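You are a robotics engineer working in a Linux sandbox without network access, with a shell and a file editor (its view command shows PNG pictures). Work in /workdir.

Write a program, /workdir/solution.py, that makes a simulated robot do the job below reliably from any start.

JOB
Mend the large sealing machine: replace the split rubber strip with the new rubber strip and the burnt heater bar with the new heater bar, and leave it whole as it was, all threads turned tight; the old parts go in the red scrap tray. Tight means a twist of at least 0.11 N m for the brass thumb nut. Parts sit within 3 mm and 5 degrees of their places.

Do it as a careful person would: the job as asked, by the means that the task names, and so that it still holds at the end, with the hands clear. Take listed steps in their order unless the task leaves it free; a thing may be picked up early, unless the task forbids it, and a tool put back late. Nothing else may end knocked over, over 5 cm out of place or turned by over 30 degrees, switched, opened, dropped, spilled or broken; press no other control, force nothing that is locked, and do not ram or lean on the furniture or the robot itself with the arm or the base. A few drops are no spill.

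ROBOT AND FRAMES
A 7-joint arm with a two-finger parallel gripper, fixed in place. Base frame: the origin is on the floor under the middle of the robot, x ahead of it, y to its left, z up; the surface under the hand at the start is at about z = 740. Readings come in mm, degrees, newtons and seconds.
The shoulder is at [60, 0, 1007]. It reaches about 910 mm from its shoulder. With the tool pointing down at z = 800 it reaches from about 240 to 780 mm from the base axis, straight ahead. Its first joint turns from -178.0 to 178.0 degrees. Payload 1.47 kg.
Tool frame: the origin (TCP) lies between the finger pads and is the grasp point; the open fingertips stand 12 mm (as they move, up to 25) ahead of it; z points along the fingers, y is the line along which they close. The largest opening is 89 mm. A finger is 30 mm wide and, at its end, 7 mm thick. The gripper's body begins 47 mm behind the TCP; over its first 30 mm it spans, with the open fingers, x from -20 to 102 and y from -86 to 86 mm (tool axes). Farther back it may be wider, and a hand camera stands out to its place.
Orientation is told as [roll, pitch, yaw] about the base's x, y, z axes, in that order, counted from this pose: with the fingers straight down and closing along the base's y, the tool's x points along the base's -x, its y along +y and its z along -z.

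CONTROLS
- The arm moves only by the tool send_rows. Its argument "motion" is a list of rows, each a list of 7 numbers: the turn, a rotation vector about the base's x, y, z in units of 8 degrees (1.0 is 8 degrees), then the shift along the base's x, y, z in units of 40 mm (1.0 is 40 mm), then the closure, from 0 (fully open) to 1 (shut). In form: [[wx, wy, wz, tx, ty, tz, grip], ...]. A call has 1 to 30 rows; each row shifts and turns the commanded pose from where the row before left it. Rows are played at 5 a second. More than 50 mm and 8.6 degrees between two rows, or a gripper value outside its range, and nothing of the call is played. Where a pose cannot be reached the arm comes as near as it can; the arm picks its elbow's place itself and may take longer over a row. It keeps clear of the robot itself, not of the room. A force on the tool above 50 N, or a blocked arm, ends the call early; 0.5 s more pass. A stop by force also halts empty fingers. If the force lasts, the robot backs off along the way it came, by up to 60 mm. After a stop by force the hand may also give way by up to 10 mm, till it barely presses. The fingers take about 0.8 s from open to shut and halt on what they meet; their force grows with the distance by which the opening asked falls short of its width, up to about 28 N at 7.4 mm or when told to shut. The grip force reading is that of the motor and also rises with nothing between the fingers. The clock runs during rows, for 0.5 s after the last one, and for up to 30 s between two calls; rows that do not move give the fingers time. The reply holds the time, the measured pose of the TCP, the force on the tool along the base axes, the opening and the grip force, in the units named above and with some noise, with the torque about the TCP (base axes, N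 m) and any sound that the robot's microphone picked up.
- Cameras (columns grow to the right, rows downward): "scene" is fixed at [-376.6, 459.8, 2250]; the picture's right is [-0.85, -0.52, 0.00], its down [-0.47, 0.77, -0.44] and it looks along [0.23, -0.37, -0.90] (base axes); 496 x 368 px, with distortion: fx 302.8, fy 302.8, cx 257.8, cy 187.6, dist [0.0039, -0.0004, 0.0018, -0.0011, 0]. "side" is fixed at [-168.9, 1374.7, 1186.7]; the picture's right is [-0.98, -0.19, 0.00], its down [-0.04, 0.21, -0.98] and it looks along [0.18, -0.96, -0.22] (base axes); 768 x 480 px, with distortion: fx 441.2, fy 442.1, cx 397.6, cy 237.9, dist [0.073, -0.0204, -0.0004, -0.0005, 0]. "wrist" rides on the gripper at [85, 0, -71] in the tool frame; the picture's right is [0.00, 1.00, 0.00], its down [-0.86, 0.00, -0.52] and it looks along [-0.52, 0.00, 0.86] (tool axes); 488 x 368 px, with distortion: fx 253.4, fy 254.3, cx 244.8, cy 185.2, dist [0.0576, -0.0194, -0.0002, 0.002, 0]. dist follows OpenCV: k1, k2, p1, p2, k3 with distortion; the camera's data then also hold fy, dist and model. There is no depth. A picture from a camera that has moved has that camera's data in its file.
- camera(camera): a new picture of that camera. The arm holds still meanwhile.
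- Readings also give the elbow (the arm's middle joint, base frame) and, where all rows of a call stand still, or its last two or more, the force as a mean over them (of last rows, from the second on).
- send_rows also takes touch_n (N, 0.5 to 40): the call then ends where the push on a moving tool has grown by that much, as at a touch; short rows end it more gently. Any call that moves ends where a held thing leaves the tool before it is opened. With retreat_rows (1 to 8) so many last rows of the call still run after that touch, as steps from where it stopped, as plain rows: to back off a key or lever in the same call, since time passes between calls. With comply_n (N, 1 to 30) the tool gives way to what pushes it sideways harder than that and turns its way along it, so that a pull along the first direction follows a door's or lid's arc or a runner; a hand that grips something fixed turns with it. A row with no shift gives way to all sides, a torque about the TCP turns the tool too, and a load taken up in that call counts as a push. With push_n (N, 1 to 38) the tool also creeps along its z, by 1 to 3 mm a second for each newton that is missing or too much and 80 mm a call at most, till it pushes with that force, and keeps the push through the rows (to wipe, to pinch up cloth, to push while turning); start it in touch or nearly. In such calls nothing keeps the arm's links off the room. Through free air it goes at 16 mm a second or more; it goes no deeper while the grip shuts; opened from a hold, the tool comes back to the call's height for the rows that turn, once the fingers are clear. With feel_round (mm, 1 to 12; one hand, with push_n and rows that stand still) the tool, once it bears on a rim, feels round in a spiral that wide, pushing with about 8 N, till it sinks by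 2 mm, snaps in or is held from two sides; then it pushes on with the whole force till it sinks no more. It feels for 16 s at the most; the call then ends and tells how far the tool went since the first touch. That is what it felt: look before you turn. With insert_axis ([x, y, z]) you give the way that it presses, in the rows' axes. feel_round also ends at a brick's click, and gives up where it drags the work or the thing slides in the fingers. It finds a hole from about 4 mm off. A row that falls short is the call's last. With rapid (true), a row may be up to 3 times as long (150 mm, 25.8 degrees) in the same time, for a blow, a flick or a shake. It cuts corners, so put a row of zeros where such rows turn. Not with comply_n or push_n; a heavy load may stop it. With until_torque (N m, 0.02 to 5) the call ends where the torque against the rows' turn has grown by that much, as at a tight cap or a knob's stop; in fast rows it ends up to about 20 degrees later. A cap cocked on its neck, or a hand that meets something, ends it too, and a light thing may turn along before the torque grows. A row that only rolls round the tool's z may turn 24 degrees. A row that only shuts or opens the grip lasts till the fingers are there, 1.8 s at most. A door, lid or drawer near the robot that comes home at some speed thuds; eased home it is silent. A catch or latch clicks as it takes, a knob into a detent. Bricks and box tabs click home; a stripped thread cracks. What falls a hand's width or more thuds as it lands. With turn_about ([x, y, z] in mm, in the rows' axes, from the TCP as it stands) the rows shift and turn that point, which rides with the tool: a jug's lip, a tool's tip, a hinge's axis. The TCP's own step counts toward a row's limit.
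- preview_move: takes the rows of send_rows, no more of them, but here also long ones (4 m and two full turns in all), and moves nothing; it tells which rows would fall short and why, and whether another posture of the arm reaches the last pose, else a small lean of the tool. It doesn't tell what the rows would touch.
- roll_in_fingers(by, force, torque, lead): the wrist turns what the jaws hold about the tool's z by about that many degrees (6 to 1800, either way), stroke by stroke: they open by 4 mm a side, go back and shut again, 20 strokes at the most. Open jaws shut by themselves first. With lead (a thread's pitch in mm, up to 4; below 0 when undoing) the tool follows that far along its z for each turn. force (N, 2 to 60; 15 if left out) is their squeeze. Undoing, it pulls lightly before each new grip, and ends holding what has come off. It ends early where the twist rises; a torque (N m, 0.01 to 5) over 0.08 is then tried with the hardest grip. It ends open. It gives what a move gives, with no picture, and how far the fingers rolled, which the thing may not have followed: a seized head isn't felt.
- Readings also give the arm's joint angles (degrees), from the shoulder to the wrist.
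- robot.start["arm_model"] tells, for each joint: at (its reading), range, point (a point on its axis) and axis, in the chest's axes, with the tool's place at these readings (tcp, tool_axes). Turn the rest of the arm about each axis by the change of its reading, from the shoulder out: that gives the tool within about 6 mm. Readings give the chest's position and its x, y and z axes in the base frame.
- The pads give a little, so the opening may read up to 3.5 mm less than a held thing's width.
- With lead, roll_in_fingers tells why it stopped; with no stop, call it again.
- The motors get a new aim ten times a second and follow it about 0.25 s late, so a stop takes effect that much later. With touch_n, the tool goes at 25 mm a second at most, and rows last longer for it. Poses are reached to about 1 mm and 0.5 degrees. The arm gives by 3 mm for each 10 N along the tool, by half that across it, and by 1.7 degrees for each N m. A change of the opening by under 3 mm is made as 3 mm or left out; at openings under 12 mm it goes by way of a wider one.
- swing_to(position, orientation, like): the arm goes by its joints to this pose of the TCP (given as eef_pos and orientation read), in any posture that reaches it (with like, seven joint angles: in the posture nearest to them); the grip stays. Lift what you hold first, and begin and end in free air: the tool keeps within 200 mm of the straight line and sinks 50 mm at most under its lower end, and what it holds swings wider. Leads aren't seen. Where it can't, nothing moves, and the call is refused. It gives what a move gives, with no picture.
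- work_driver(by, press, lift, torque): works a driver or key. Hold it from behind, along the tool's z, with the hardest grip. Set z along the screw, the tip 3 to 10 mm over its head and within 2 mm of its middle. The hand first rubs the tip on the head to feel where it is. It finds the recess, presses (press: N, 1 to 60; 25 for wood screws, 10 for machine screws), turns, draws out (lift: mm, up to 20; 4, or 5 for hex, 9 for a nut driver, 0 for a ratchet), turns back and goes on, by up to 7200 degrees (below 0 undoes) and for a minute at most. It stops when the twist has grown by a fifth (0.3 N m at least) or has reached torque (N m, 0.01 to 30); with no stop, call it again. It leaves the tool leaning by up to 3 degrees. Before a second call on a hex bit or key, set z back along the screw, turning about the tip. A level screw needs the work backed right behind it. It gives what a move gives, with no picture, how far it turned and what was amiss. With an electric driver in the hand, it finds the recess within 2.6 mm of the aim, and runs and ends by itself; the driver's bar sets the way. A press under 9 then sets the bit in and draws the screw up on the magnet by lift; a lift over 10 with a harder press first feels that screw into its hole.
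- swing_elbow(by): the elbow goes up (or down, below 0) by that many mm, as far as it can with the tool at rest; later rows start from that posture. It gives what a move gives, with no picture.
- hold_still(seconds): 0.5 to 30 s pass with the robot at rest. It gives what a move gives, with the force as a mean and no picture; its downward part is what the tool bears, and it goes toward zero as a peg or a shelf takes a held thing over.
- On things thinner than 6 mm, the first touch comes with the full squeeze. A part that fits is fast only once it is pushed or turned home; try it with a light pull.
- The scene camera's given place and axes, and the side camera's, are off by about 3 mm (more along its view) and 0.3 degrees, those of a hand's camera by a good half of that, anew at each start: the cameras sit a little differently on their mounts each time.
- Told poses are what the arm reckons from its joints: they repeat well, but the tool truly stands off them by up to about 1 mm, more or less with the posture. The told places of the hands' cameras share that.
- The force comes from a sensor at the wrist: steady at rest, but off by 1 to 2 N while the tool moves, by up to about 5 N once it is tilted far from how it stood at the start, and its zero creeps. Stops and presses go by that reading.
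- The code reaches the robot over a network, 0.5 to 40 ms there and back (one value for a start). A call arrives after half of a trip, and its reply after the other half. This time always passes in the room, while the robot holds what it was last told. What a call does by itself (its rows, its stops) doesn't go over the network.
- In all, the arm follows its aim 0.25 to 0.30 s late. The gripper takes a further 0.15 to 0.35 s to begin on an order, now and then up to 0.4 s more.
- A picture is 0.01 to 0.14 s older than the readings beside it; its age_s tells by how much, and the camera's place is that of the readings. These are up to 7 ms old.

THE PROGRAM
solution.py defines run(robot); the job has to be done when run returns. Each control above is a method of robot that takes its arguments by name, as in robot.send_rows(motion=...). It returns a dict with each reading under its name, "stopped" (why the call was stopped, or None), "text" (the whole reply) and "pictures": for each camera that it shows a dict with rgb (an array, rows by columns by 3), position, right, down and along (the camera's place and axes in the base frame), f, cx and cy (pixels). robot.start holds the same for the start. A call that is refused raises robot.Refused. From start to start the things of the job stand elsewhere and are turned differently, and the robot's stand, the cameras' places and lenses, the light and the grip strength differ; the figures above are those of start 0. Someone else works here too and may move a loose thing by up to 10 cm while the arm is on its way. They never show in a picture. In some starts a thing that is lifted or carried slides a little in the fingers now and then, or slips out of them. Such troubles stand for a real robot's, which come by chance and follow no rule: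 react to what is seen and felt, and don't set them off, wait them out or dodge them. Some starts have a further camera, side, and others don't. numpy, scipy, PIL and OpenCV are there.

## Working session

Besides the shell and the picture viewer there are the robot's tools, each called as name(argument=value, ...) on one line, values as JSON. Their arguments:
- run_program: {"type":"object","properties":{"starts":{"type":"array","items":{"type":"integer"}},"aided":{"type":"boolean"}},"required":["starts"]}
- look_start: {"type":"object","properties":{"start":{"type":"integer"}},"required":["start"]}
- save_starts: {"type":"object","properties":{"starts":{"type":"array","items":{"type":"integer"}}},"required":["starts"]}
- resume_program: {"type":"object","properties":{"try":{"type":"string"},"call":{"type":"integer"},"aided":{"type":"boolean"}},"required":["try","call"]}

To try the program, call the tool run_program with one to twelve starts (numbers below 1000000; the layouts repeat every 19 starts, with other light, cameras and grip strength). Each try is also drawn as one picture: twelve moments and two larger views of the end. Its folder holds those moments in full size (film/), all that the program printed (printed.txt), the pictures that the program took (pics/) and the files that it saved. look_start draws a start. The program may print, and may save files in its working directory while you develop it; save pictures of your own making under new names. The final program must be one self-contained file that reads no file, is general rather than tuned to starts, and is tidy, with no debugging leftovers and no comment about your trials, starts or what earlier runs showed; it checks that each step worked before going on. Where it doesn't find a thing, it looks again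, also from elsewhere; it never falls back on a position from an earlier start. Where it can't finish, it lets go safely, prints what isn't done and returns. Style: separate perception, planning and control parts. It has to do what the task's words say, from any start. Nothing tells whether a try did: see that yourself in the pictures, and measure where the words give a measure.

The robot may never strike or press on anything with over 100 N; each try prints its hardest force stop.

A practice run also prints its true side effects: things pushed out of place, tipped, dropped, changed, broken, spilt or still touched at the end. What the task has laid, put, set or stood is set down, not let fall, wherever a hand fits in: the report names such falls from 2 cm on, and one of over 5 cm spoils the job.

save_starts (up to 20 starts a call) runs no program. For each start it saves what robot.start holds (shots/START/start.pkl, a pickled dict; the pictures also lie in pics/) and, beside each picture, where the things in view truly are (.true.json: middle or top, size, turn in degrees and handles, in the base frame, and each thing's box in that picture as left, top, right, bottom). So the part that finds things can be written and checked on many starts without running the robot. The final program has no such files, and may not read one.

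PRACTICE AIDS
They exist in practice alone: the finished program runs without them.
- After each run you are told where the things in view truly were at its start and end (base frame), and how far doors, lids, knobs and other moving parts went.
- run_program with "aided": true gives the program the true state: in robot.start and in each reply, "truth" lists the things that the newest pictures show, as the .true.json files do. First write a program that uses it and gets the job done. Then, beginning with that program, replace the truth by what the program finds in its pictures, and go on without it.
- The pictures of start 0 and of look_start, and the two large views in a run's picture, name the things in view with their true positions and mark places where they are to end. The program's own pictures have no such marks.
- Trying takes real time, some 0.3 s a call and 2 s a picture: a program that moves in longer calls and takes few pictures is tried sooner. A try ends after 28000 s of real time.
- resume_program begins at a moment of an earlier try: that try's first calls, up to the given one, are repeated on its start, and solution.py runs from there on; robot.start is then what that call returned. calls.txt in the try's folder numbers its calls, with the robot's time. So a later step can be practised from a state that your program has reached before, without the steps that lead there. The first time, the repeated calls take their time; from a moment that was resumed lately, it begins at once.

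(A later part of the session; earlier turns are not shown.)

```bash
cd /workdir; cat src/c_perception.py
```

```text
# ---------------------------------------------------------------- perception

WOOD_CHROMA = (0.16, 0.33)
MOUNT_DOUBT = np.array([2.0, 2.0, 2.5, 0.2, 0.2, 0.2])
MAP_CELL = 2.0
STIRRED, MOVED = 2.5, 5.0

# A long thing's lit top shows better than its sides, which makes it seem that much higher.
LIT_TOP = 2.0

# How far a guessed pose may be off: along u, v and w, then about them.
RESTING = (5.0, 5.0, 0.0, 0.0, 0.0, 3.0)
UNMOVED = (2.0, 2.0, 0.0, 0.0, 0.0, 0.2)
SHIMMED = (5.0, 5.0, 0.0, 0.3, 0.5, 3.0)


def ramp(x, low, high):
    return np.clip((x - low) / (high - low), 0.0, 1.0)


def sample(image, pixels):
    """Bilinear reading of an image at a two-dimensional array of pixel positions."""
    return cv2.remap(image, pixels.astype(np.float32), None, cv2.INTER_LINEAR, borderMode=cv2.BORDER_REPLICATE)


class View:
    """A wrist picture in tones relative to the table's wood, with its camera and the fingers masked.

    mount is the correction of the camera's told pose; all views share it.
    """

    def __init__(self, picture, tool, opening, mount):
        self.picture, self.tool, self.mount = picture, tool, mount
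        self.told = Pose(np.array(picture["position"], float),
                         np.column_stack([picture[k] for k in ("right", "down", "along")]))
        self.rgb = picture["rgb"].astype(np.float32)
        self.clear = np.zeros(self.rgb.shape[:2], np.uint8)
        self.clear[2:-2, 2:-2] = 1
        tip = tip_length(opening)
        for side in (1, -1):
            inner = opening / 2 - 0.5
            pad = block((-16, 16), (side * inner, side * (inner + 8.5)), (tip + 0.5, tip - 30))
            link = block((-19, 19), (side * (inner + 3), side * (inner + 24)), (tip - 42, tip - 60))
            self.hide(tool.place(np.vstack([pad, link])))
        self.hide(tool.place(block((-20, 20), (-90, 90), (tip - 62, tip - 70))))
        self.tones = self.measure_tones()

    @property
    def camera(self):
        return self.told.moved(*self.mount)

    def project(self, points, camera=None):
        """Pixel positions; points far off the optical axis land outside the picture."""
        p = (camera or self.camera).local(points)
        x, y = (np.clip(p[..., i] / np.maximum(p[..., 2], 1.0), -1.5, 1.5) for i in (0, 1))
        k1, k2, p1, p2, k3 = self.picture.get("dist", np.zeros(5))
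        r2 = x * x + y * y
        radial = 1 + r2 * (k1 + r2 * (k2 + r2 * k3))
        x, y = (x * radial + 2 * p1 * x * y + p2 * (r2 + 2 * x * x),
                y * radial + 2 * p2 * x * y + p1 * (r2 + 2 * y * y))
        f = self.picture["f"]
        return np.stack([x * f + self.picture["cx"], y * self.picture.get("fy", f) + self.picture["cy"]], -1)

    def hull(self, corners):
        return cv2.convexHull(self.project(corners).round().astype(np.int32))

    def hide(self, corners):
        """Masks a convex solid that stands in front of the scene."""
        hull = self.hull(corners)
        cv2.fillConvexPoly(self.clear, hull, 0)
        cv2.polylines(self.clear, [hull], True, 0, 7)

    def shows(self, pixels):
        rows, columns = self.clear.shape
        x, y = np.moveaxis(pixels.round().astype(int), -1, 0)
        return self.clear[np.clip(y, 0, rows - 1), np.clip(x, 0, columns - 1)] > 0

    def measure_tones(self):
        log = np.log(cv2.GaussianBlur(self.rgb, (0, 0), 0.6) + 4)
        light, red, yellow = log.mean(2), log[..., 0] - log[..., 1], log[..., 1] - log[..., 2]
        usable = (self.clear > 0) & (light > np.log(50))
        wood, level = np.array(WOOD_CHROMA), np.median(light[self.clear > 0])
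        for reach in (0.14, 0.1, 0.07, 0.05):
            alike = usable & (np.hypot(red - wood[0], yellow - wood[1]) < reach)
            if alike.mean() > 0.02:
                wood, level = np.array([np.median(red[alike]), np.median(yellow[alike])]), np.median(light[alike])
        light, red, yellow = (np.float32(t) for t in (light - level, red - wood[0], yellow - wood[1]))
        return {"light": light, "red": red, "yellow": yellow,
                "glow": light + (2 * red + yellow) / 3, "blue": light - (red + 2 * yellow) / 3}

    def colours(self):
        """How far each pixel belongs to each class of colour, from 0 to 1."""
        light, red, yellow = (self.tones[k] for k in ("light", "red", "yellow"))
        neutral = ramp(-red - yellow, 0.12, 0.28)
        scarlet = ramp(red, 0.25, 0.45) * ramp(-yellow, -0.1, 0.05)
        return {"dark": ramp(-light, 0.25, 0.6) * (1 - scarlet),
                "white": neutral * ramp(light, -0.2, 0.15),
                "grey": ramp(0.1 - red - yellow, 0.2, 0.35) * ramp(-light, -0.15, 0.05),
                "red": scarlet,
                "brass": ramp(yellow, 0.18, 0.45) * ramp(-red, -0.28, -0.18)}


def search(shape, views, z, centre, radius, allowed=None):
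    """Rough poses of a shape whose frame lies at height z, the likeliest first, from its colour patches."""
    names = sorted({patch[0].split()[-1] for patch in shape.patches})
    margin = int(max(max(map(abs, patch[1:])) for patch in shape.patches) / MAP_CELL) + 1
    inner = int(radius / MAP_CELL)
    half = inner + int(1.3 * margin) + 1
    steps = np.arange(-half, half + 1) * MAP_CELL
    x, y = np.meshgrid(steps + centre[0], steps + centre[1])
    ground = np.stack([x, y, np.full_like(x, z + shape.patch_height)], -1)
    sums, weights = np.zeros(x.shape + (len(names),), np.float32), np.zeros(x.shape, np.float32)
    for view in views:
        pixels = view.project(ground)
        rays = view.camera.origin - ground
        weight = np.float32(view.shows(pixels) * (rays[..., 2] / np.linalg.norm(rays, axis=-1)) ** 6)
        colours = view.colours()
        sums += np.stack([sample(colours[name], pixels) for name in names], -1) * weight[..., None]
        weights += weight
    layers = [np.where(weights > 1e-3, sums[..., i] / (weights + 1e-9), 0.3).astype(np.float32)
              for i in range(len(names))]

    window = np.arange(half - inner, half + inner + 1)
    du, dv = np.meshgrid(steps[window], steps[window])
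    found = []
    for yaw in np.arange(0.0, shape.symmetry, 3.0):
        spin = cv2.getRotationMatrix2D((half, half), yaw, 1.0)
        tables = {name: cv2.integral(cv2.warpAffine(layer, spin, layer.shape), sdepth=cv2.CV_32F)
                  for name, layer in zip(names, layers)}
        score = np.float32(np.hypot(du, dv) <= radius)
        for colour, *bounds in shape.patches:
            u0, u1, v0, v1 = (int(round(b / MAP_CELL)) + extra for b, extra in zip(bounds, (0, 1, 0, 1)))
            left, right, top, bottom = (slice(window[0] + k, window[-1] + k + 1) for k in (u0, u1, v0, v1))
            table = tables[colour.split()[-1]]
            share = (table[bottom, right] - table[top, right] - table[bottom, left] + table[top, left])
            share /= (u1 - u0) * (v1 - v0)
            score *= np.clip(1 - share if colour.startswith("not") else share, 0.02, 1.0)
        for _ in range(4):
            row, column = np.unravel_index(score.argmax(), score.shape)
            origin = at(centre, z) + du[row, column] * unit(yaw) + dv[row, column] * unit(yaw + 90)
            found.append((score[row, column], Pose.flat(origin, yaw)))
            score[max(row - 8, 0):row + 9, max(column - 20, 0):column + 21] = 0

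    best = []
    for score, pose in sorted(found, key=lambda item: -item[0]):
        if (score > 0.004 and len(best) < 4 and (allowed is None or allowed(pose))
                and all(span(pose.origin, other.origin) > 20 for _, other in best)):
            best.append((score, pose))
    return best


@dataclass
class Edges:
    """Points of an outline, in the thing's frame, and where one view shows them."""

    view: View
    points: np.ndarray
    normals: np.ndarray
    targets: np.ndarray
    found: np.ndarray
    across: np.ndarray

    def misses(self, pose, camera=None):
        return ((self.targets - self.view.project(pose.place(self.points), camera)) * self.normals).sum(1)


def silhouette(outline, pose, eye):
    """Points along an outline's silhouette, seen from above, and its anticlockwise direction there."""
    rays = pose.place(outline.corners) - eye
    flat = rays[:, :2] / np.maximum(-rays[:, 2:], 1.0)
    ring = outline.corners[cv2.convexHull(np.float32(flat * 1000), returnPoints=False)[:, 0]]
    points, directions = [], []
    for a, b in zip(ring, np.roll(ring, -1, 0)):
        length = np.linalg.norm(b - a)
        count = int(np.ceil(length / (1.0 if length < 40 else 3.0)))
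        points += [a + (b - a) * (i + 0.5) / count for i in range(count)]
        directions += [(b - a) / max(length, 1e-9)] * count
    points, directions = np.array(points), np.array(directions)
    keep = slice(None) if outline.where is None else outline.where(points)
    return points[keep], directions[keep]


def find_edges(view, outline, pose, reach):
    """Looks for the outline's edge within reach pixels of where the pose puts it."""
    points, directions = silhouette(outline, pose, view.camera.origin)
    pixels = view.project(pose.place(points))
    tangents = view.project(pose.place(points + 0.2 * directions)) - pixels
    tangents /= np.linalg.norm(tangents, axis=1, keepdims=True) + 1e-9
    normals = np.column_stack([-tangents[:, 1], tangents[:, 0]])
    seen = view.shows(pixels + 3 * normals) & view.shows(pixels - 3 * normals)
    if not seen.any():
        return None
    points, directions, pixels, tangents, normals = (a[seen] for a in (points, directions, pixels, tangents, normals))

    def profile(image, centres, offsets):
        spots = centres[:, None] + offsets[None, :, None] * normals[:, None]
        return sum(sample(image, spots + k * tangents[:, None]) for k in (-0.7, 0.0, 0.7)) / 3

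    offsets = np.arange(-reach - 1, reach + 1.1, 0.5)
    tone = outline.sign * profile(view.tones[outline.tone], pixels, offsets)
    fall, offsets = tone[:, :-4] - tone[:, 4:], offsets[2:-2]
    fall *= view.shows(pixels[:, None] + offsets[None, :, None] * normals[:, None])
    best = (fall * np.exp(-0.5 * (offsets / reach) ** 2)).argmax(1)
    found = (fall[np.arange(len(best)), best] > 0.08) & (best > 0) & (best < len(offsets) - 1)
    targets = pixels + offsets[best, None] * normals

    offsets = np.arange(-2.5, 2.6, 0.5)
    colour = profile(view.rgb, targets, offsets)
    step = colour[:, 8] - colour[:, 2]
    slope = np.maximum(((colour[:, 2:] - colour[:, :-2]) * step[:, None]).sum(2), 0.0)
    slope = np.maximum(slope - 0.5 * slope.max(1, keepdims=True), 0.0)
    targets += ((slope * offsets[1:-1]).sum(1) / (slope.sum(1) + 1e-9))[:, None] * normals
    return Edges(view, points, normals, targets, found, abs(directions[:, 0]) < 0.7)


@dataclass
class Fit:
    """A fitted pose, the shares of the edges along and across the thing that bear it out, and its misfit."""

    shape: Shape
    pose: Pose
    along: float = 0.0
    across: float = 0.0
    misfit: float = np.inf

    @property
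    def good(self):
        return self.along > self.shape.least_share[0] and self.across > self.shape.least_share[1]


def fit(shape, views, guess, doubt, reach=10.0, calibrate=False):
    """Fits a shape's outlines to the views' edges, starting from a guess with the given doubts.

    With calibrate, the views' shared camera correction is fitted as well.
    """
    mount = views[0].mount
    doubt = np.concatenate([doubt, MOUNT_DOUBT if calibrate else np.zeros(6)])
    free = np.flatnonzero(doubt)
    state = np.concatenate([np.zeros(6), mount])

    def residuals(s):
        pose, cameras = guess.moved(*s[:6]), {view: view.told.moved(*s[6:]) for view in views}
        return np.concatenate([e.misses(pose, cameras[e.view]) for e in edges])

    for width in np.geomspace(reach, 2.0, 5):
        edges = [find_edges(view, outline, guess.moved(*state[:6]), width)
                 for view in views for outline in shape.outlines]
        edges = [e for e in edges if e]
        if not edges:
            return Fit(shape, guess)
        found = np.concatenate([e.found for e in edges])
        misses = residuals(state)
        slopes = np.column_stack([(misses - residuals(state + 0.01 * np.eye(12)[i])) / 0.01 for i in free])
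        change = np.zeros(len(free))
        for scale in np.geomspace(width, width / 5, 6):
            weights = found / (1 + ((misses - slopes @ change) / scale) ** 2) ** 2
            change = np.linalg.solve(slopes.T @ (slopes * weights[:, None]) + np.diag(doubt[free] ** -2.0),
                                     slopes.T @ (misses * weights) - state[free] / doubt[free] ** 2)
        state[free] += change
        mount[:] = state[6:]
        misses = misses - slopes @ change
    misses = np.where(found, np.minimum(abs(misses), 1.5), 1.5)
    across = np.concatenate([e.across for e in edges])
    agrees = misses < 1.0
    misfit = sum(weight * np.mean(misses[part] ** 2) for part, weight in ((~across, 1), (across, 2)) if part.any())
    return Fit(shape, guess.moved(*state[:6]), agrees[~across].sum() / max((~across).sum(), 10),
               agrees[across].mean() if across.sum() > 5 else 1.0, misfit)


def recognise(shapes, views, guess, doubt):
    """The best fit among the ways in which a thing may lie."""
    return min((fit(shape, views, guess, doubt) for shape in shapes), key=lambda found: (not found.good, found.misfit))


def relief(solids, margin):
    """The heights of the solids, grown by a margin, as a function of points."""
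    corner, heights = SHOULDER[:2] - 1000, np.full((2000, 2000), TABLE, np.float32)
    for pose, size in sorted(solids, key=lambda solid: solid[0].origin[2] + solid[1][2]):
        outline = pose.place(rectangle(np.add(size, 2 * margin), 0, 0))[:, :2] - corner
        cv2.fillConvexPoly(heights, cv2.convexHull(np.int32(outline.round())), pose.origin[2] + size[2])
    return lambda points: sample(heights, points[..., :2] - corner)


def along(lines, offsets):
    """Points on lines, each of which is a pair of its middle and its direction."""
    return lines[:, :1] + np.asarray(offsets, float)[:, None] * lines[:, 1:]


class Tracer:
    """Finds a long thing at any height, slope and roll, by its paint in views from several sides.

    Its paint counts for less on the decoys: solids at known places that may look like it.
    """

    RADIUS, UNSEEN = 6.5, 0.3
    TONE_STEP = np.float32([0.15, 0.04, 0.06])

    def __init__(self, shape, views, solids, decoys):
        self.shape, self.views = shape, views
        self.floor, self.bed, self.support = (relief(solids, margin) for margin in (-1, 2, 6))
        self.maps = [self.map_of(view, decoys) for view in views]

    def map_of(self, view, decoys):
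        """Each pixel's three tones, its likeness to the thing's body and its likeness to the tabs."""
        tones = np.dstack([view.tones[name] for name in ("light", "red", "yellow")])
        body, tab = (np.exp(-(((tones - np.clip(tones, *np.float32(paint))) / self.TONE_STEP) ** 2).sum(-1))
                     for paint in (self.shape.paint, self.shape.tab_paint or self.shape.paint))
        trust = np.ones_like(body)
        for corners in decoys:
            cv2.fillConvexPoly(trust, view.hull(corners), 0.5)
        layers = np.dstack([tones / self.TONE_STEP, body * trust]), cv2.blur(tab, (3, 3))
        for layer in layers:
            layer[view.clear == 0] = np.nan
        return layers

    def lay(self, lines):
        """Puts level lines to rest on what lies under them."""
        u = np.linspace(-0.5, 0.5, 20) * self.shape.size[0]
        ground = self.bed(along(lines, u))
        slopes = (ground[:, None, 10:] - ground[:, :10, None]) / (u[10:] - u[:10, None])
        middles = (ground[:, None, 10:] - slopes * u[10:]).reshape(len(lines), -1)
        best = np.arange(len(lines)), middles.argmax(1)
        lines[:, :, 2] = np.column_stack([middles[best] + self.RADIUS, slopes.reshape(len(lines), -1)[best]])
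        return lines

    def rest(self, lines):
        """How deep each line sinks into what lies under it, and how far either half hovers over it."""
        u = np.linspace(-0.5, 0.5, 60) * self.shape.size[0]
        points = along(lines, u)
        underside = points[..., 2] - self.RADIUS
        gaps = underside - self.support(points)
        sink = (self.floor(points) - underside)[:, abs(u) < BODY_LENGTH / 2].max(1)
        return np.maximum([sink, np.maximum(gaps[:, :33].min(1), gaps[:, 27:].min(1))], 0)

    def evidence(self, lines, view, body_map, tab_map):
        """The logarithm of how well one view bears each line out, along its sides and at its ends."""
        aside = np.cross(lines[:, 1], lines[:, 0] - view.camera.origin)[:, None]
        aside /= np.linalg.norm(aside, axis=-1, keepdims=True)

        def edge(inside, outside):
            a, b = (sample(body_map, view.project(points)) for points in (inside, outside))
            return a[..., 3] * (0.2 + 0.8 * ramp(np.linalg.norm((a - b)[..., :3], axis=-1), 0.7, 2.2))

        points = along(lines, np.linspace(-96, 96, 13))
        sides = np.sqrt(np.prod([edge(points + 3.5 * way * aside, points + 10.5 * way * aside) for way in ENDS], 0))
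        if self.shape.tab_paint:
            points = along(lines, (-128, -119, -110, 110, 119, 128))
            ends = np.max([sample(tab_map, view.project(points + v * aside)) for v in (-5, 0, 5)], 0)
        else:
            ends = edge(along(lines, (-101, 101)), along(lines, (-110, 110)))
        sides, ends = (np.nan_to_num(part, nan=self.UNSEEN) for part in (sides, ends.reshape(len(lines), 2, -1)))
        return np.log(sides.mean(1) + 0.04) + np.log(ends.mean(2) + 0.1).mean(1)

    def score(self, lines):
        seen = np.mean([self.evidence(lines, view, *maps) for view, maps in zip(self.views, self.maps)], 0)
        return seen + np.log(0.3 + 0.7 * np.exp(-(self.rest(lines) ** 2).sum(0) / 100))

    def find(self, guess, reach, rounds, rng):
        """The score, from 0 to about 1, and the pose of the best match within about that reach of a guess."""
        spreads = np.geomspace(reach / 4.5, reach / 1.5, rounds)
        return max((self.climb(guess, reach, spread, rng) for spread in spreads), key=lambda found: found[0])

    def climb(self, guess, reach, spread, rng):
        """Scatters lines round the guess and improves the best of them in ever smaller steps."""
        u, v, yaw = (rng.standard_t(2, (30000, 3)) * (spread, spread, spread / 4)).T
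        middles = guess.origin + wrap(np.column_stack([u, v]), 2 * reach) @ guess.axes[:, :2].T
        lines = self.lay(np.stack([middles, np.array([unit(guess.yaw + a) for a in yaw])], 1))
        scores = self.score(lines)
        for keep, scale in zip((200, 120, 80, 50, 30, 15, 8, 4, 2, 1), np.geomspace(1, 0.25, 10)):
            noise = scale * rng.normal(size=(keep, 4000 // keep, 7)) * rng.uniform(size=(keep, 4000 // keep, 7))
            noise[:, 0] = 0
            steps = noise[..., :6].reshape(keep, -1, 2, 3) * ((4, 4, 6), (0.04, 0.04, 0.12))
            tries = lines[np.argsort(-scores)[:keep], None] + steps
            tries[:, :, 1] /= np.linalg.norm(tries[:, :, 1], axis=-1, keepdims=True)
            tries[:, :, 0] += 70 * noise[..., 6:] * tries[:, :, 1]
            results = self.score(tries.reshape(-1, 2, 3)).reshape(keep, -1)
            lines, scores = tries[np.arange(keep), results.argmax(1)], results.max(1)
        middle, direction = np.average(tries[0], 0, np.exp((results[0] - scores[0]) / 0.04))
        pose = Pose.flat(middle - UP * LIT_TOP, heading(direction)).moved(pitch=-np.degrees(np.arcsin(direction[2])))
        return np.exp(scores[0]), pose.moved(w=-self.RADIUS)


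class NutTracer:
    """Finds a nut at any tilt. In each view it lies within the brass and covers the blot of it nearest to the guess.

    The decoys are other solids with brass on them.
    """

    RIMS = NUT_RIMS - UP * HEAD_MIDDLE
    DIRECTIONS = circles(2.0, (0,), 20)[:, :2].T

    def __init__(self, views, guess, decoys):
        self.centre = guess.point(0, 0, NUT_SIZE[2] / 2)
        self.readings = [self.read(view, decoys) for view in views]

    def read(self, view, decoys):
        """The view, its mm per pixel, each pixel's distance from the brass, and the blot's reach in each direction."""
        scale, square = view.camera.local(self.centre)[2] / view.picture["f"], np.ones((5, 5), np.uint8)
        brass = cv2.morphologyEx(np.uint8(view.tones["yellow"] > 0.27), cv2.MORPH_CLOSE, square) & view.clear
        distances = cv2.GaussianBlur(cv2.distanceTransform(view.clear - brass, cv2.DIST_L2, 5), (0, 0), 0.8)
        for corners in decoys:
            cv2.fillConvexPoly(brass, view.hull(corners), 0)
        blots, _ = cv2.findContours(cv2.morphologyEx(brass, cv2.MORPH_OPEN, square), cv2.RETR_EXTERNAL,
                                    cv2.CHAIN_APPROX_NONE)
        blot = min((blot[:, 0] for blot in blots if cv2.contourArea(blot) * scale ** 2 > 40),
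                   key=lambda blot: np.linalg.norm(blot.mean(0) - view.project(self.centre)), default=None)
        return view, scale, distances, 1e6 if blot is None else (blot @ self.DIRECTIONS).max(0)

    def misses(self, centres, axes):
        """How far the rims stick out of the brass, and the blot out of the rims, for each view and each pose."""
        points, misses = centres[:, None] + self.RIMS @ axes.transpose(0, 2, 1), []
        for view, scale, distances, reaches in self.readings:
            pixels = view.project(points)
            uncovered = np.maximum(reaches - (pixels @ self.DIRECTIONS).max(1), 0)
            misses.append(scale * np.sqrt((sample(distances, pixels) ** 2).mean(1) + (uncovered ** 2).mean(1)))
        return np.array(misses)

    def misfit(self, centres, axes):
        """A measure that one view cannot spoil, as the nut's face may glare white in it."""
        return np.log(self.misses(centres, axes) ** 2 + 0.5).sum(0)

    def find(self, rng):
        """The nut's pose, with v level, or None if there is no nut."""
        centres, axes = self.centre + rng.normal(0, 7, (12000, 3)), Rotation.random(12000, rng).as_matrix()
        misfits = self.misfit(centres, axes)
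        for keep, scale in zip((300, 200, 150, 100, 60, 40, 20, 10, 5, 1), np.geomspace(1, 0.15, 10)):
            best, count = np.argsort(misfits)[:keep], 6000 // keep
            noise = scale * rng.normal(size=(keep * count, 6)) * (np.arange(keep * count) % count / count)[:, None]
            centres = np.repeat(centres[best], count, 0) + 4 * noise[:, :3]
            axes = turn(40 * noise[:, 3:]) @ np.repeat(axes[best], count, 0)
            misfits = self.misfit(centres, axes)
            best = misfits.reshape(keep, count).argmin(1) + count * np.arange(keep)
            centres, axes, misfits = centres[best], axes[best], misfits[best]
        if np.sort(self.misses(centres, axes)[:, 0])[-2] > 2.0:
            return None
        head = Pose(centres[0], axes[0])
        return Pose.flat(head.point(0, 0, -HEAD_MIDDLE), heading(head.axes[:, 2])).moved(pitch=head.tilt)


@dataclass(eq=False)
class Thing:
    """What is known of a thing: the ways it may lie (upright first), its pose and the views that show it there.

    It is loose once it has left its first place and lost from a fall till it is seen again. After a fall a long
    thing is rough: its pose is known only to some millimetres, and its roll not at all. A nut is rough while it
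    lies toppled, by the bar or off the machine, and not loose if it has fallen back onto its stud. snags are
    solids that the fingers have met beside the thing.
    """

    name: str
    shapes: tuple
    shape: Shape = None
    pose: Pose = None
    loose: bool = False
    lost: bool = False
    rough: bool = False
    views: list = field(default_factory=list)
    snags: list = field(default_factory=list)

    def expect(self, pose, shape=None, rough=False):
        self.pose, self.shape, self.rough, self.lost = pose, shape or self.shapes[0], rough, False
        self.views = []

    def spot(self, views, level, centre, radius, allowed):
        """Searches the views for the thing, lying flat at that level; tells whether it was found."""
        for score, pose in search(self.shapes[0], views, level, centre, radius, allowed):
            result = recognise(self.shapes, views, pose, RESTING)
            if result.good and (score > 0.25 or min(result.along, result.across) > 0.65):
                self.expect(result.pose, result.shape)
                return True
        return False

    def follow(self, view):
        """Takes in a new view and tells how far the thing is from where it was thought to be.

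        A shift along the thing counts for less, as not every view shows its ends.
        """
        result = recognise(self.shapes, [view], self.pose, RESTING)
        if not result.good:
            return np.inf
        ends = np.outer((0.5, -0.5), (self.shape.size[0], 0, 0))
        shift = (abs(self.pose.local(result.pose.place(ends)) - ends) * (0.3, 1, 0)).max()
        self.views = self.views[-5:] + [view] if shift < STIRRED else [view]
        result = recognise(self.shapes, self.views, result.pose, RESTING)
        self.pose, self.shape = result.pose, result.shape
        return shift


def hides_tray(thing, view):
    """Whether something covers the tray's red all along the line on which a long thing is thought to lie."""
    line = np.outer(np.linspace(-0.45, 0.45, 40), (BODY_LENGTH, 0, 0)) + UP * thing.shape.size[2] / 2
    pixels = view.project(thing.pose.place(line))[None]
    return np.mean(view.shows(pixels) & (sample(view.colours()["red"], pixels) < 0.5)) > 0.85


def calibrate(views, guess):
    """The machine's pose and the camera's correction, from views at several turns of the wrist."""
    pose = fit(WHOLE_MACHINE, views, guess, SHIMMED, calibrate=True).pose
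    resting = pose.at_height(TABLE + abs(pose.axes[2, 0]) * MACHINE_LENGTH / 2)
    return fit(WHOLE_MACHINE, views, resting, SHIMMED, reach=4.0, calibrate=True)
```

```bash
cd /workdir; cat src/a_head.py src/b_things.py src/e_control.py
```

```text
"""Mends the large sealing machine: a new rubber strip, a new heater bar, the old ones scrapped.

All lengths are in mm and all angles in degrees, in the base frame unless told otherwise.
"""
from contextlib import suppress
from dataclasses import dataclass, field, replace
from functools import partial
from itertools import product

import cv2
import numpy as np
from scipy.spatial.transform import Rotation

# ---------------------------------------------------------------- geometry

UP = np.array([0.0, 0.0, 1.0])
STILL = np.zeros(3)
DOWNWARD = np.diag([-1.0, 1.0, -1.0])
SHOULDER = np.array([60.0, 0.0, 1007.0])
TABLE = 740.0
FULL_OPENING = 88.8
FINGERTIP = 25.0
ENDS = (1, -1)


def unit(yaw):
    return np.array([np.cos(np.radians(yaw)), np.sin(np.radians(yaw)), 0.0])


def at(point, z):
    return np.array([point[0], point[1], z], float)


def heading(vector):
    return np.degrees(np.arctan2(vector[1], vector[0]))


def azimuth(point):
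    return heading(point - SHOULDER)


def span(a, b):
    """Horizontal distance."""
    return np.hypot(a[0] - b[0], a[1] - b[1])


def wrap(angle, period=360.0):
    return (angle + period / 2) % period - period / 2


def turn(vector):
    return Rotation.from_rotvec(vector, degrees=True).as_matrix()


def tip_length(opening):
    """How far the fingertips stand ahead of the TCP."""
    return np.interp(opening, [0, 12, 20, 30, 40, 60, 88.8], [24.2, 24.9, 25.2, 24.8, 24.1, 21.0, 12.2])


@dataclass(frozen=True)
class Pose:
    """A frame. A thing's frame lies on its underside: u runs along it, v across it and w up."""

    origin: np.ndarray
    axes: np.ndarray

    @staticmethod
    def flat(origin, yaw):
        return Pose(np.array(origin, float), turn(UP * yaw))

    @property
    def yaw(self):
        return heading(self.axes[:, 0])

    @property
    def tilt(self):
        return np.degrees(np.arccos(np.clip(self.axes[2, 2], -1, 1)))

    def point(self, u, v=0.0, w=0.0):
        return self.origin + self.axes @ np.array([u, v, w])

    def place(self, points):
        return points @ self.axes.T + self.origin

    def local(self, points):
        return (points - self.origin) @ self.axes

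    def moved(self, u=0.0, v=0.0, w=0.0, roll=0.0, pitch=0.0, yaw=0.0):
        """Shifted and turned in its own axes."""
        return Pose(self.point(u, v, w), self.axes @ turn([roll, pitch, yaw]))

    def shifted(self, vector):
        return Pose(self.origin + vector, self.axes)

    def raised(self, by):
        return self.shifted(UP * by)

    def at_height(self, z):
        return Pose(at(self.origin, z), self.axes)

    def within(self, frame):
        return Pose(frame.local(self.origin), frame.axes.T @ self.axes)

    def carried(self, frame):
        return Pose(frame.place(self.origin), frame.axes @ self.axes)

    def gap(self, other, length):
        """The larger horizontal distance between the ends of a thing that long in the two poses."""
        return max(span(self.point(u), other.point(u)) for u in (-length / 2, length / 2))


ORIGIN = Pose(STILL, np.eye(3))


# ---------------------------------------------------------------- the things

# The machine's frame lies midway between the studs; its v points to the open lid.
MACHINE_LENGTH, MACHINE_V, HINGE_V = 306.0, (-23.0, 183.0), 80.0
DECK = 24.0
RING_V = (42.0, 118.0)
RING_SIZE, RING_POCKET = (219.7, 30.0, 10.0), (220.6, 30.5)
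GROOVE_V, GROOVE_FLOOR = 160.0, 20.0
RECESS_FLOOR = 21.0
STUD_U, STUD_TOP, NUT_TOP = 122.0, 36.0, 43.0

STRIP_SIZE = (210.0, 10.8, 14.0)
CROWN_RADIUS, FOOT_RADIUS = 3.3, 1.2
BAR_SIZE = (266.0, 13.8, 13.0)
BODY_LENGTH, TAB_HEIGHT = 210.0, 3.0
NUT_SIZE, NUT_HEAD, NUT_COLLAR, NUT_PITCH = (20.6, 20.6, 18.0), 11.0, 11.0, 0.7
HEAD_MIDDLE = NUT_SIZE[2] - NUT_HEAD / 2
TRAY_SIZE, TRAY_BASE, TRAY_FLOOR = (307.5, 107.5, 22.0), (304.0, 104.0), 4.0

# The solid parts of the machine and the tray, as boxes: u and v of the middle, then length, width and height.
RING_BOXES = (*((0, v + side, 220, 7, 34) for v in RING_V for side in (11.5, -11.5)),
              *((u, v, 7, 30, 34) for v in RING_V for u in (106.5, -106.5)))
MACHINE_BOXES = ((0, HINGE_V, 306, 206, DECK), *RING_BOXES, *((u, 0, 4, 4, STUD_TOP) for u in (STUD_U, -STUD_U)),
                 *((u, HINGE_V, 66, 10, 40) for u in (108, -108)), *((u, HINGE_V, 4, 190, 36) for u in (148, -148)))
SEAT_BOXES = ((0, GROOVE_V, 212, 11, DECK), (0, 0, 268, 15, DECK))
TRAY_BOXES = ((0, 0, 304, 104, TRAY_FLOOR), *((0, v, 308, 5, 22) for v in (51.5, -51.5)),
              *((u, 0, 5, 108, 22) for u in (151.5, -151.5)))

# Bounds on light, red and yellow, in tones relative to the table's wood.
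BLACK_RUBBER = ((-1.6, -0.22, -0.37), (-0.4, -0.1, -0.17))
GREY_RUBBER = ((-0.6, -0.16, -0.26), (-0.08, -0.085, -0.14))
BRIGHT_METAL = ((-0.1, -0.2, -0.33), (0.75, -0.03, 0.1))
BURNT_METAL = ((-1.7, -0.12, -0.25), (-0.35, 0.16, -0.03))
BRASS = ((-1.0, 0.0, 0.55), (0.3, 0.14, 1.0))
BURNT_BRASS = ((-1.5, 0.02, 0.22), (0.1, 0.22, 0.6))
FEET = (0, 1, -1, 2)


@dataclass(frozen=True)
class Outline:
    """A convex solid whose silhouette shows as a fall of one tone from inside to outside."""

    corners: np.ndarray
    tone: str
    sign: float = 1.0
    where: object = None


@dataclass(frozen=True)
class Shape:
    """How a thing is known: by its outlines, and from afar by patches of colour at one height.

    foot tells where its underside points: 0 down, 1 or -1 along v or against it, 2 up.
    paint and tab_paint are the least and the most light, red and yellow that a long thing shows on any side.
    least_share is how much of the outlines, along the thing and across it, a view has to bear out.
    """

    size: tuple
    outlines: tuple
    patches: tuple
    patch_height: float
    symmetry: float = 180.0
    foot: int = 0
    paint: tuple = None
    tab_paint: tuple = None
    least_share: tuple = (0.42, 0.4)


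def block(u, v, w):
    return np.array([[a, b, c] for a in u for b in v for c in w], float)


def box(size, margin=0.0):
    length, width, height = size
    return block((-length / 2 - margin, length / 2 + margin), (-width / 2 - margin, width / 2 + margin),
                 (-margin, height + margin))


def rectangle(size, v, w):
    return block((-size[0] / 2, size[0] / 2), (v - size[1] / 2, v + size[1] / 2), (w,))


def both_ends(colour, u0, u1, v0, v1):
    return (colour, u0, u1, v0, v1), (colour, -u1, -u0, v0, v1)


def both_sides(colour, u0, u1, v0, v1):
    return (colour, u0, u1, v0, v1), (colour, u0, u1, -v1, -v0)


def circles(diameter, heights, step):
    return np.array([diameter / 2 * unit(a) + UP * w for a in range(0, 360, step) for w in heights])


def nut_rims(step):
    diameter, _, height = NUT_SIZE
    return np.vstack([circles(NUT_COLLAR, (0,), step), circles(diameter, (height - NUT_HEAD, height), step)])


def nut_outline(u, top, where=None):
    """The knurled head, without the collar under it."""
    return Outline(circles(NUT_SIZE[0], (top - NUT_HEAD, top), 10) + (u, 0, 0), "yellow", 1, where)


def machine_shape(with_nuts):
    outlines = [Outline(np.vstack([rectangle(RING_SIZE, v, DECK + RING_SIZE[2]), rectangle(RING_POCKET, v, DECK)]),
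                        "light", -1, lambda p, v=v: (abs(p[:, 0]) < 95) | (abs(p[:, 1] - v) < 7))
                for v in RING_V]
    if with_nuts:
        top = DECK + NUT_SIZE[2]
        outlines += [nut_outline(u, top, lambda p: p[:, 2] > top - 8) for u in (STUD_U, -STUD_U)]
    patches = (("dark", -100, 100, 27, 57), ("dark", -100, 100, 103, 133), ("white", -60, 60, 62, 74),
               ("white", -100, 100, 139, 150), *both_ends("white", 118, 143, 25, 65),
               *both_ends("white", 118, 143, 100, 175), *both_ends("not white", 112, 132, -6, 6))
    return Shape((MACHINE_LENGTH, MACHINE_V[1] - MACHINE_V[0], DECK), tuple(outlines), patches, DECK + 4, 360.0)


def rolled(corners, size, foot):
    """A long thing's points and its size when it lies with its underside that way."""
    length, width, height = size
    size = (length, height, width) if foot % 2 else size
    return (corners - UP * height / 2) @ turn([-90 * foot, 0, 0]) + UP * size[2] / 2, size


def strip_shape(colour, paint, foot):
    length, width, height = STRIP_SIZE
    profile = [(side * (width / 2 - r + r * np.cos(a)), height / 2 + top * (height / 2 - r + r * np.sin(a)))
               for top, r in ((1, CROWN_RADIUS), (-1, FOOT_RADIUS)) for side in (1, -1)
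               for a in np.linspace(0, np.pi / 2, 5)]
    body = np.array([[u, v, w] for u in (-length / 2, length / 2) for v, w in profile])
    corners, size = rolled(body, STRIP_SIZE, foot)
    patches = (*both_ends(colour, 0, 60, -3, 3), *both_ends(colour, 60, 102, -3, 3),
               *both_sides("not " + colour, -95, 95, 13, 19), *both_ends("not " + colour, 112, 126, -4, 4),
               *both_ends("not brass", 110, 130, -4, 4))
    return Shape(size, (Outline(corners, "glow", -1),), patches, height / 2, foot=foot, paint=paint)


def bar_shape(paint, tab_paint, foot):
    length, width, height = BAR_SIZE
    half = BODY_LENGTH / 2
    tab, size = rolled(block((half, length / 2), (-width / 2, width / 2), (0, TAB_HEIGHT)), BAR_SIZE, foot)
    outlines = (Outline(rectangle((BODY_LENGTH, size[1]), 0, size[2]), "blue"),
                *(Outline(tab * (end, 1, 1), "yellow", 1, lambda p: abs(p[:, 0]) > half + 6) for end in ENDS))
    patches = (*both_ends("brass", 112, 131, -4, 4), *both_ends("not dark", 0, 98, -4, 4),
               *both_ends("not brass", 0, 95, -4, 4), *both_ends("not brass", 140, 150, -4, 4),
               ("not brass", 110, 134, 13, 19), ("not brass", -134, -110, -19, -13))
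    return Shape(size, outlines, patches, height / 2, foot=foot, paint=paint, tab_paint=tab_paint)


def tray_shape():
    length, width, height = TRAY_SIZE
    outline = Outline(np.vstack([rectangle(TRAY_SIZE, 0, height - 1), rectangle(TRAY_BASE, 0, 1)]), "red", 1,
                      lambda p: (abs(p[:, 0]) < length / 2 - 18) | (abs(p[:, 1]) < width / 2 - 18))
    patches = (*both_ends("red", 0, 110, -50, 50), *both_ends("red", 110, 150, -45, 45),
               *both_sides("not red", -140, 140, 62, 72), *both_ends("not red", 162, 172, -45, 45))
    return Shape(TRAY_SIZE, (outline,), patches, height / 2)


def nut_shape():
    patches = (("brass", -6, 6, -6, 6), *both_ends("not brass", 19, 25, -10, 10),
               *both_sides("not brass", -10, 10, 19, 25))
    return Shape(NUT_SIZE, (nut_outline(0, NUT_SIZE[2]),), patches, 13.0, 3.0, least_share=(0.66, 0.6))


MACHINE, WHOLE_MACHINE = machine_shape(False), machine_shape(True)
NEW_STRIP = tuple(strip_shape("dark", BLACK_RUBBER, foot) for foot in FEET)
OLD_STRIP = tuple(strip_shape("grey", GREY_RUBBER, foot) for foot in FEET)
NEW_BAR = tuple(bar_shape(BRIGHT_METAL, BRASS, foot) for foot in FEET)
OLD_BAR = tuple(bar_shape(BURNT_METAL, BURNT_BRASS, foot) for foot in FEET)
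TRAY, NUT = tray_shape(), nut_shape()
NUT_RIMS = nut_rims(20)


# ---------------------------------------------------------------- control

ROW_SHIFT, ROW_TURN, ROW_ROLL, MOST_ROWS = 40.0, 8.0, 23.9, 30
REST = (STILL, STILL)


class Trouble(Exception):
    """Something went wrong that another attempt may mend."""


class Arm:
    """Moves, grips and looks, and keeps track of what the fingers hold."""

    def __init__(self, robot):
        self.robot, self.state = robot, robot.start
        self.opening = FULL_OPENING
        self.mount = np.zeros(6)
        self.sounds = ""
        self.load, self.held = None, None

    @property
    def tool(self):
        axes = Rotation.from_euler("xyz", self.state["orientation"], degrees=True).as_matrix() @ DOWNWARD
        return Pose(np.array(self.state["eef_pos"], float), axes)

    @property
    def z(self):
        return self.state["eef_pos"][2]

    @property
    def twist(self):
        """The torque with which a held thing resists being turned clockwise."""
        return self.state["ft_torque"][2]

    def play(self, steps, **stops):
        """Plays (turn, shift) steps and tells whether one of the given stops ended them."""
        closure = float(np.clip(1 - self.opening / FULL_OPENING, 0, 1))
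        rows = [[*map(float, spin / ROW_TURN), *map(float, shift / ROW_SHIFT), closure] for spin, shift in steps]
        for first in range(0, len(rows), MOST_ROWS):
            self.state = self.robot.send_rows(motion=rows[first:first + MOST_ROWS], **stops)
            self.sounds += str(self.state.get("heard", ""))
            if self.load and self.state["width"] < 5:
                fallen = self.forget_load()
                fallen.lost = True
                raise Trouble(f"the {fallen.name} slipped from the fingers")
            if self.state["stopped"]:
                if not {"touch_n", "until_torque"} & set(stops):
                    raise Trouble(f"the arm was stopped: {self.state['stopped']}")
                return True
        return False

    def follow(self, waypoints, step=ROW_SHIFT, **stops):
        steps, start = [], self.tool
        for goal in waypoints:
            shift, yaw, lean = goal.origin - start.origin, yaw_of(start), lean_of(start)
            more_yaw, more_lean = yaw_of(goal) - yaw, lean_of(goal) - lean
            count = max(np.linalg.norm(shift) / step, (abs(more_yaw) + np.linalg.norm(more_lean)) / ROW_TURN)
            count = max(int(np.ceil(count)), 1)
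            axes = [hand(STILL, yaw + more_yaw * t, lean + more_lean * t).axes for t in np.linspace(0, 1, count + 1)]
            steps += [(Rotation.from_matrix(b @ a.T).as_rotvec(degrees=True), shift / count)
                      for a, b in zip(axes, axes[1:])] + [REST]
            start = goal
        return self.play(steps, **stops)

    def move(self, goal, step=ROW_SHIFT):
        """Goes straight to a pose, once more if what the arm had given way leaves it short."""
        for _ in range(2):
            self.follow([goal], step)
            if np.linalg.norm(self.tool.origin - goal.origin) < 1.5:
                break

    def settle(self, goal, marks, tolerance):
        """Comes down to a pose until the marks (in the tool frame) are within the tolerance of it, level-wise."""
        for attempt in range(8):
            self.follow([goal.raised(3), goal] if attempt else [goal], step=20)
            misses = (self.tool.place(marks) - goal.place(marks))[:, :2]
            if np.linalg.norm(misses, axis=1).max() < tolerance * (1 + attempt / 8):
                break

    def feel(self, rise, force, step=1.0):
        """Moves slowly up or down and tells whether it met a force on the way."""
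        count = max(int(np.ceil(abs(rise) / step)), 1)
        return self.play([(STILL, UP * rise / count)] * count + [REST], touch_n=force)

    def lower(self, z, force=2.0, step=1.5):
        return self.feel(z - self.z, force, step)

    def press(self, force, until=None):
        """Presses on from a touch up to a force or a sound, eases off and tells whether the sound came."""
        self.sounds, start, depth = "", self.z, 0.0
        while depth < 30 and self.state["wrist_force"][2] < force and not (until and until in self.sounds):
            self.play([(STILL, -2 * UP), REST])
            depth += 2
        self.play([(STILL, UP * max(depth - (start - self.z) - 1, 0)), REST])
        return bool(until) and until in self.sounds

    def rub(self, radius, depth):
        """Presses that much deeper and circles on the spot."""
        path = [radius * min(2 * t, 1, 8 * (1 - t)) * unit(1080 * t) for t in np.linspace(0, 1, 28)]
        self.play([(STILL, -depth * UP)] + [(STILL, step) for step in np.diff(path, axis=0)] + [REST])

    def spin(self, angle, rise=0.0, rest=1, **stops):
        """Turns about the vertical, anticlockwise from above."""
        count = max(int(np.ceil(abs(angle) / ROW_ROLL)), 1)
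        return self.play([(UP * angle / count, UP * rise / count)] * count + [REST] * rest, **stops)

    def forget_load(self):
        """Takes the load to be where the fingers last had it."""
        load, self.load = self.load, None
        if load:
            load.expect(self.held.carried(self.tool), load.shape)
        return load

    def open(self, opening):
        self.forget_load()
        self.opening = opening
        self.play([REST] * 2)

    def close(self, thing, slack=1.7):
        """Grips a thing, which must be as wide as it is in one of the ways it may lie."""
        self.opening = 0.0
        self.play([REST] * 2)
        fitting = [shape for shape in (thing.shape, *thing.shapes) if abs(self.state["width"] - shape.size[1]) < slack]
        if not fitting:
            self.open(max(self.state["width"], thing.shape.size[1]) + 6)
            thing.lost = thing.loose
            raise Trouble(f"the fingers did not close on the {thing.name} as they should")
        thing.shape = fitting[0]

    def take(self, thing, held):
        self.load, self.held = thing, held
        thing.loose, thing.snags = True, []

    def swing(self, goal):
        """Goes to a pose with the elbow up and the wrist wound as the planning expects."""
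        yaw, facing = yaw_of(goal), azimuth(goal.origin)
        self.state = self.robot.swing_to(position=goal.origin.tolist(), orientation=[0.0, 0.0, float(wrap(yaw))],
                                         like=[float(facing), 0, 0, 100, 0, 80, float(facing - yaw - 180)])

    def look(self):
        self.play([REST] * 2)
        picture = self.robot.camera(camera="wrist")["pictures"]["wrist"]
        return View(picture, self.tool, self.state["width"], self.mount)
```

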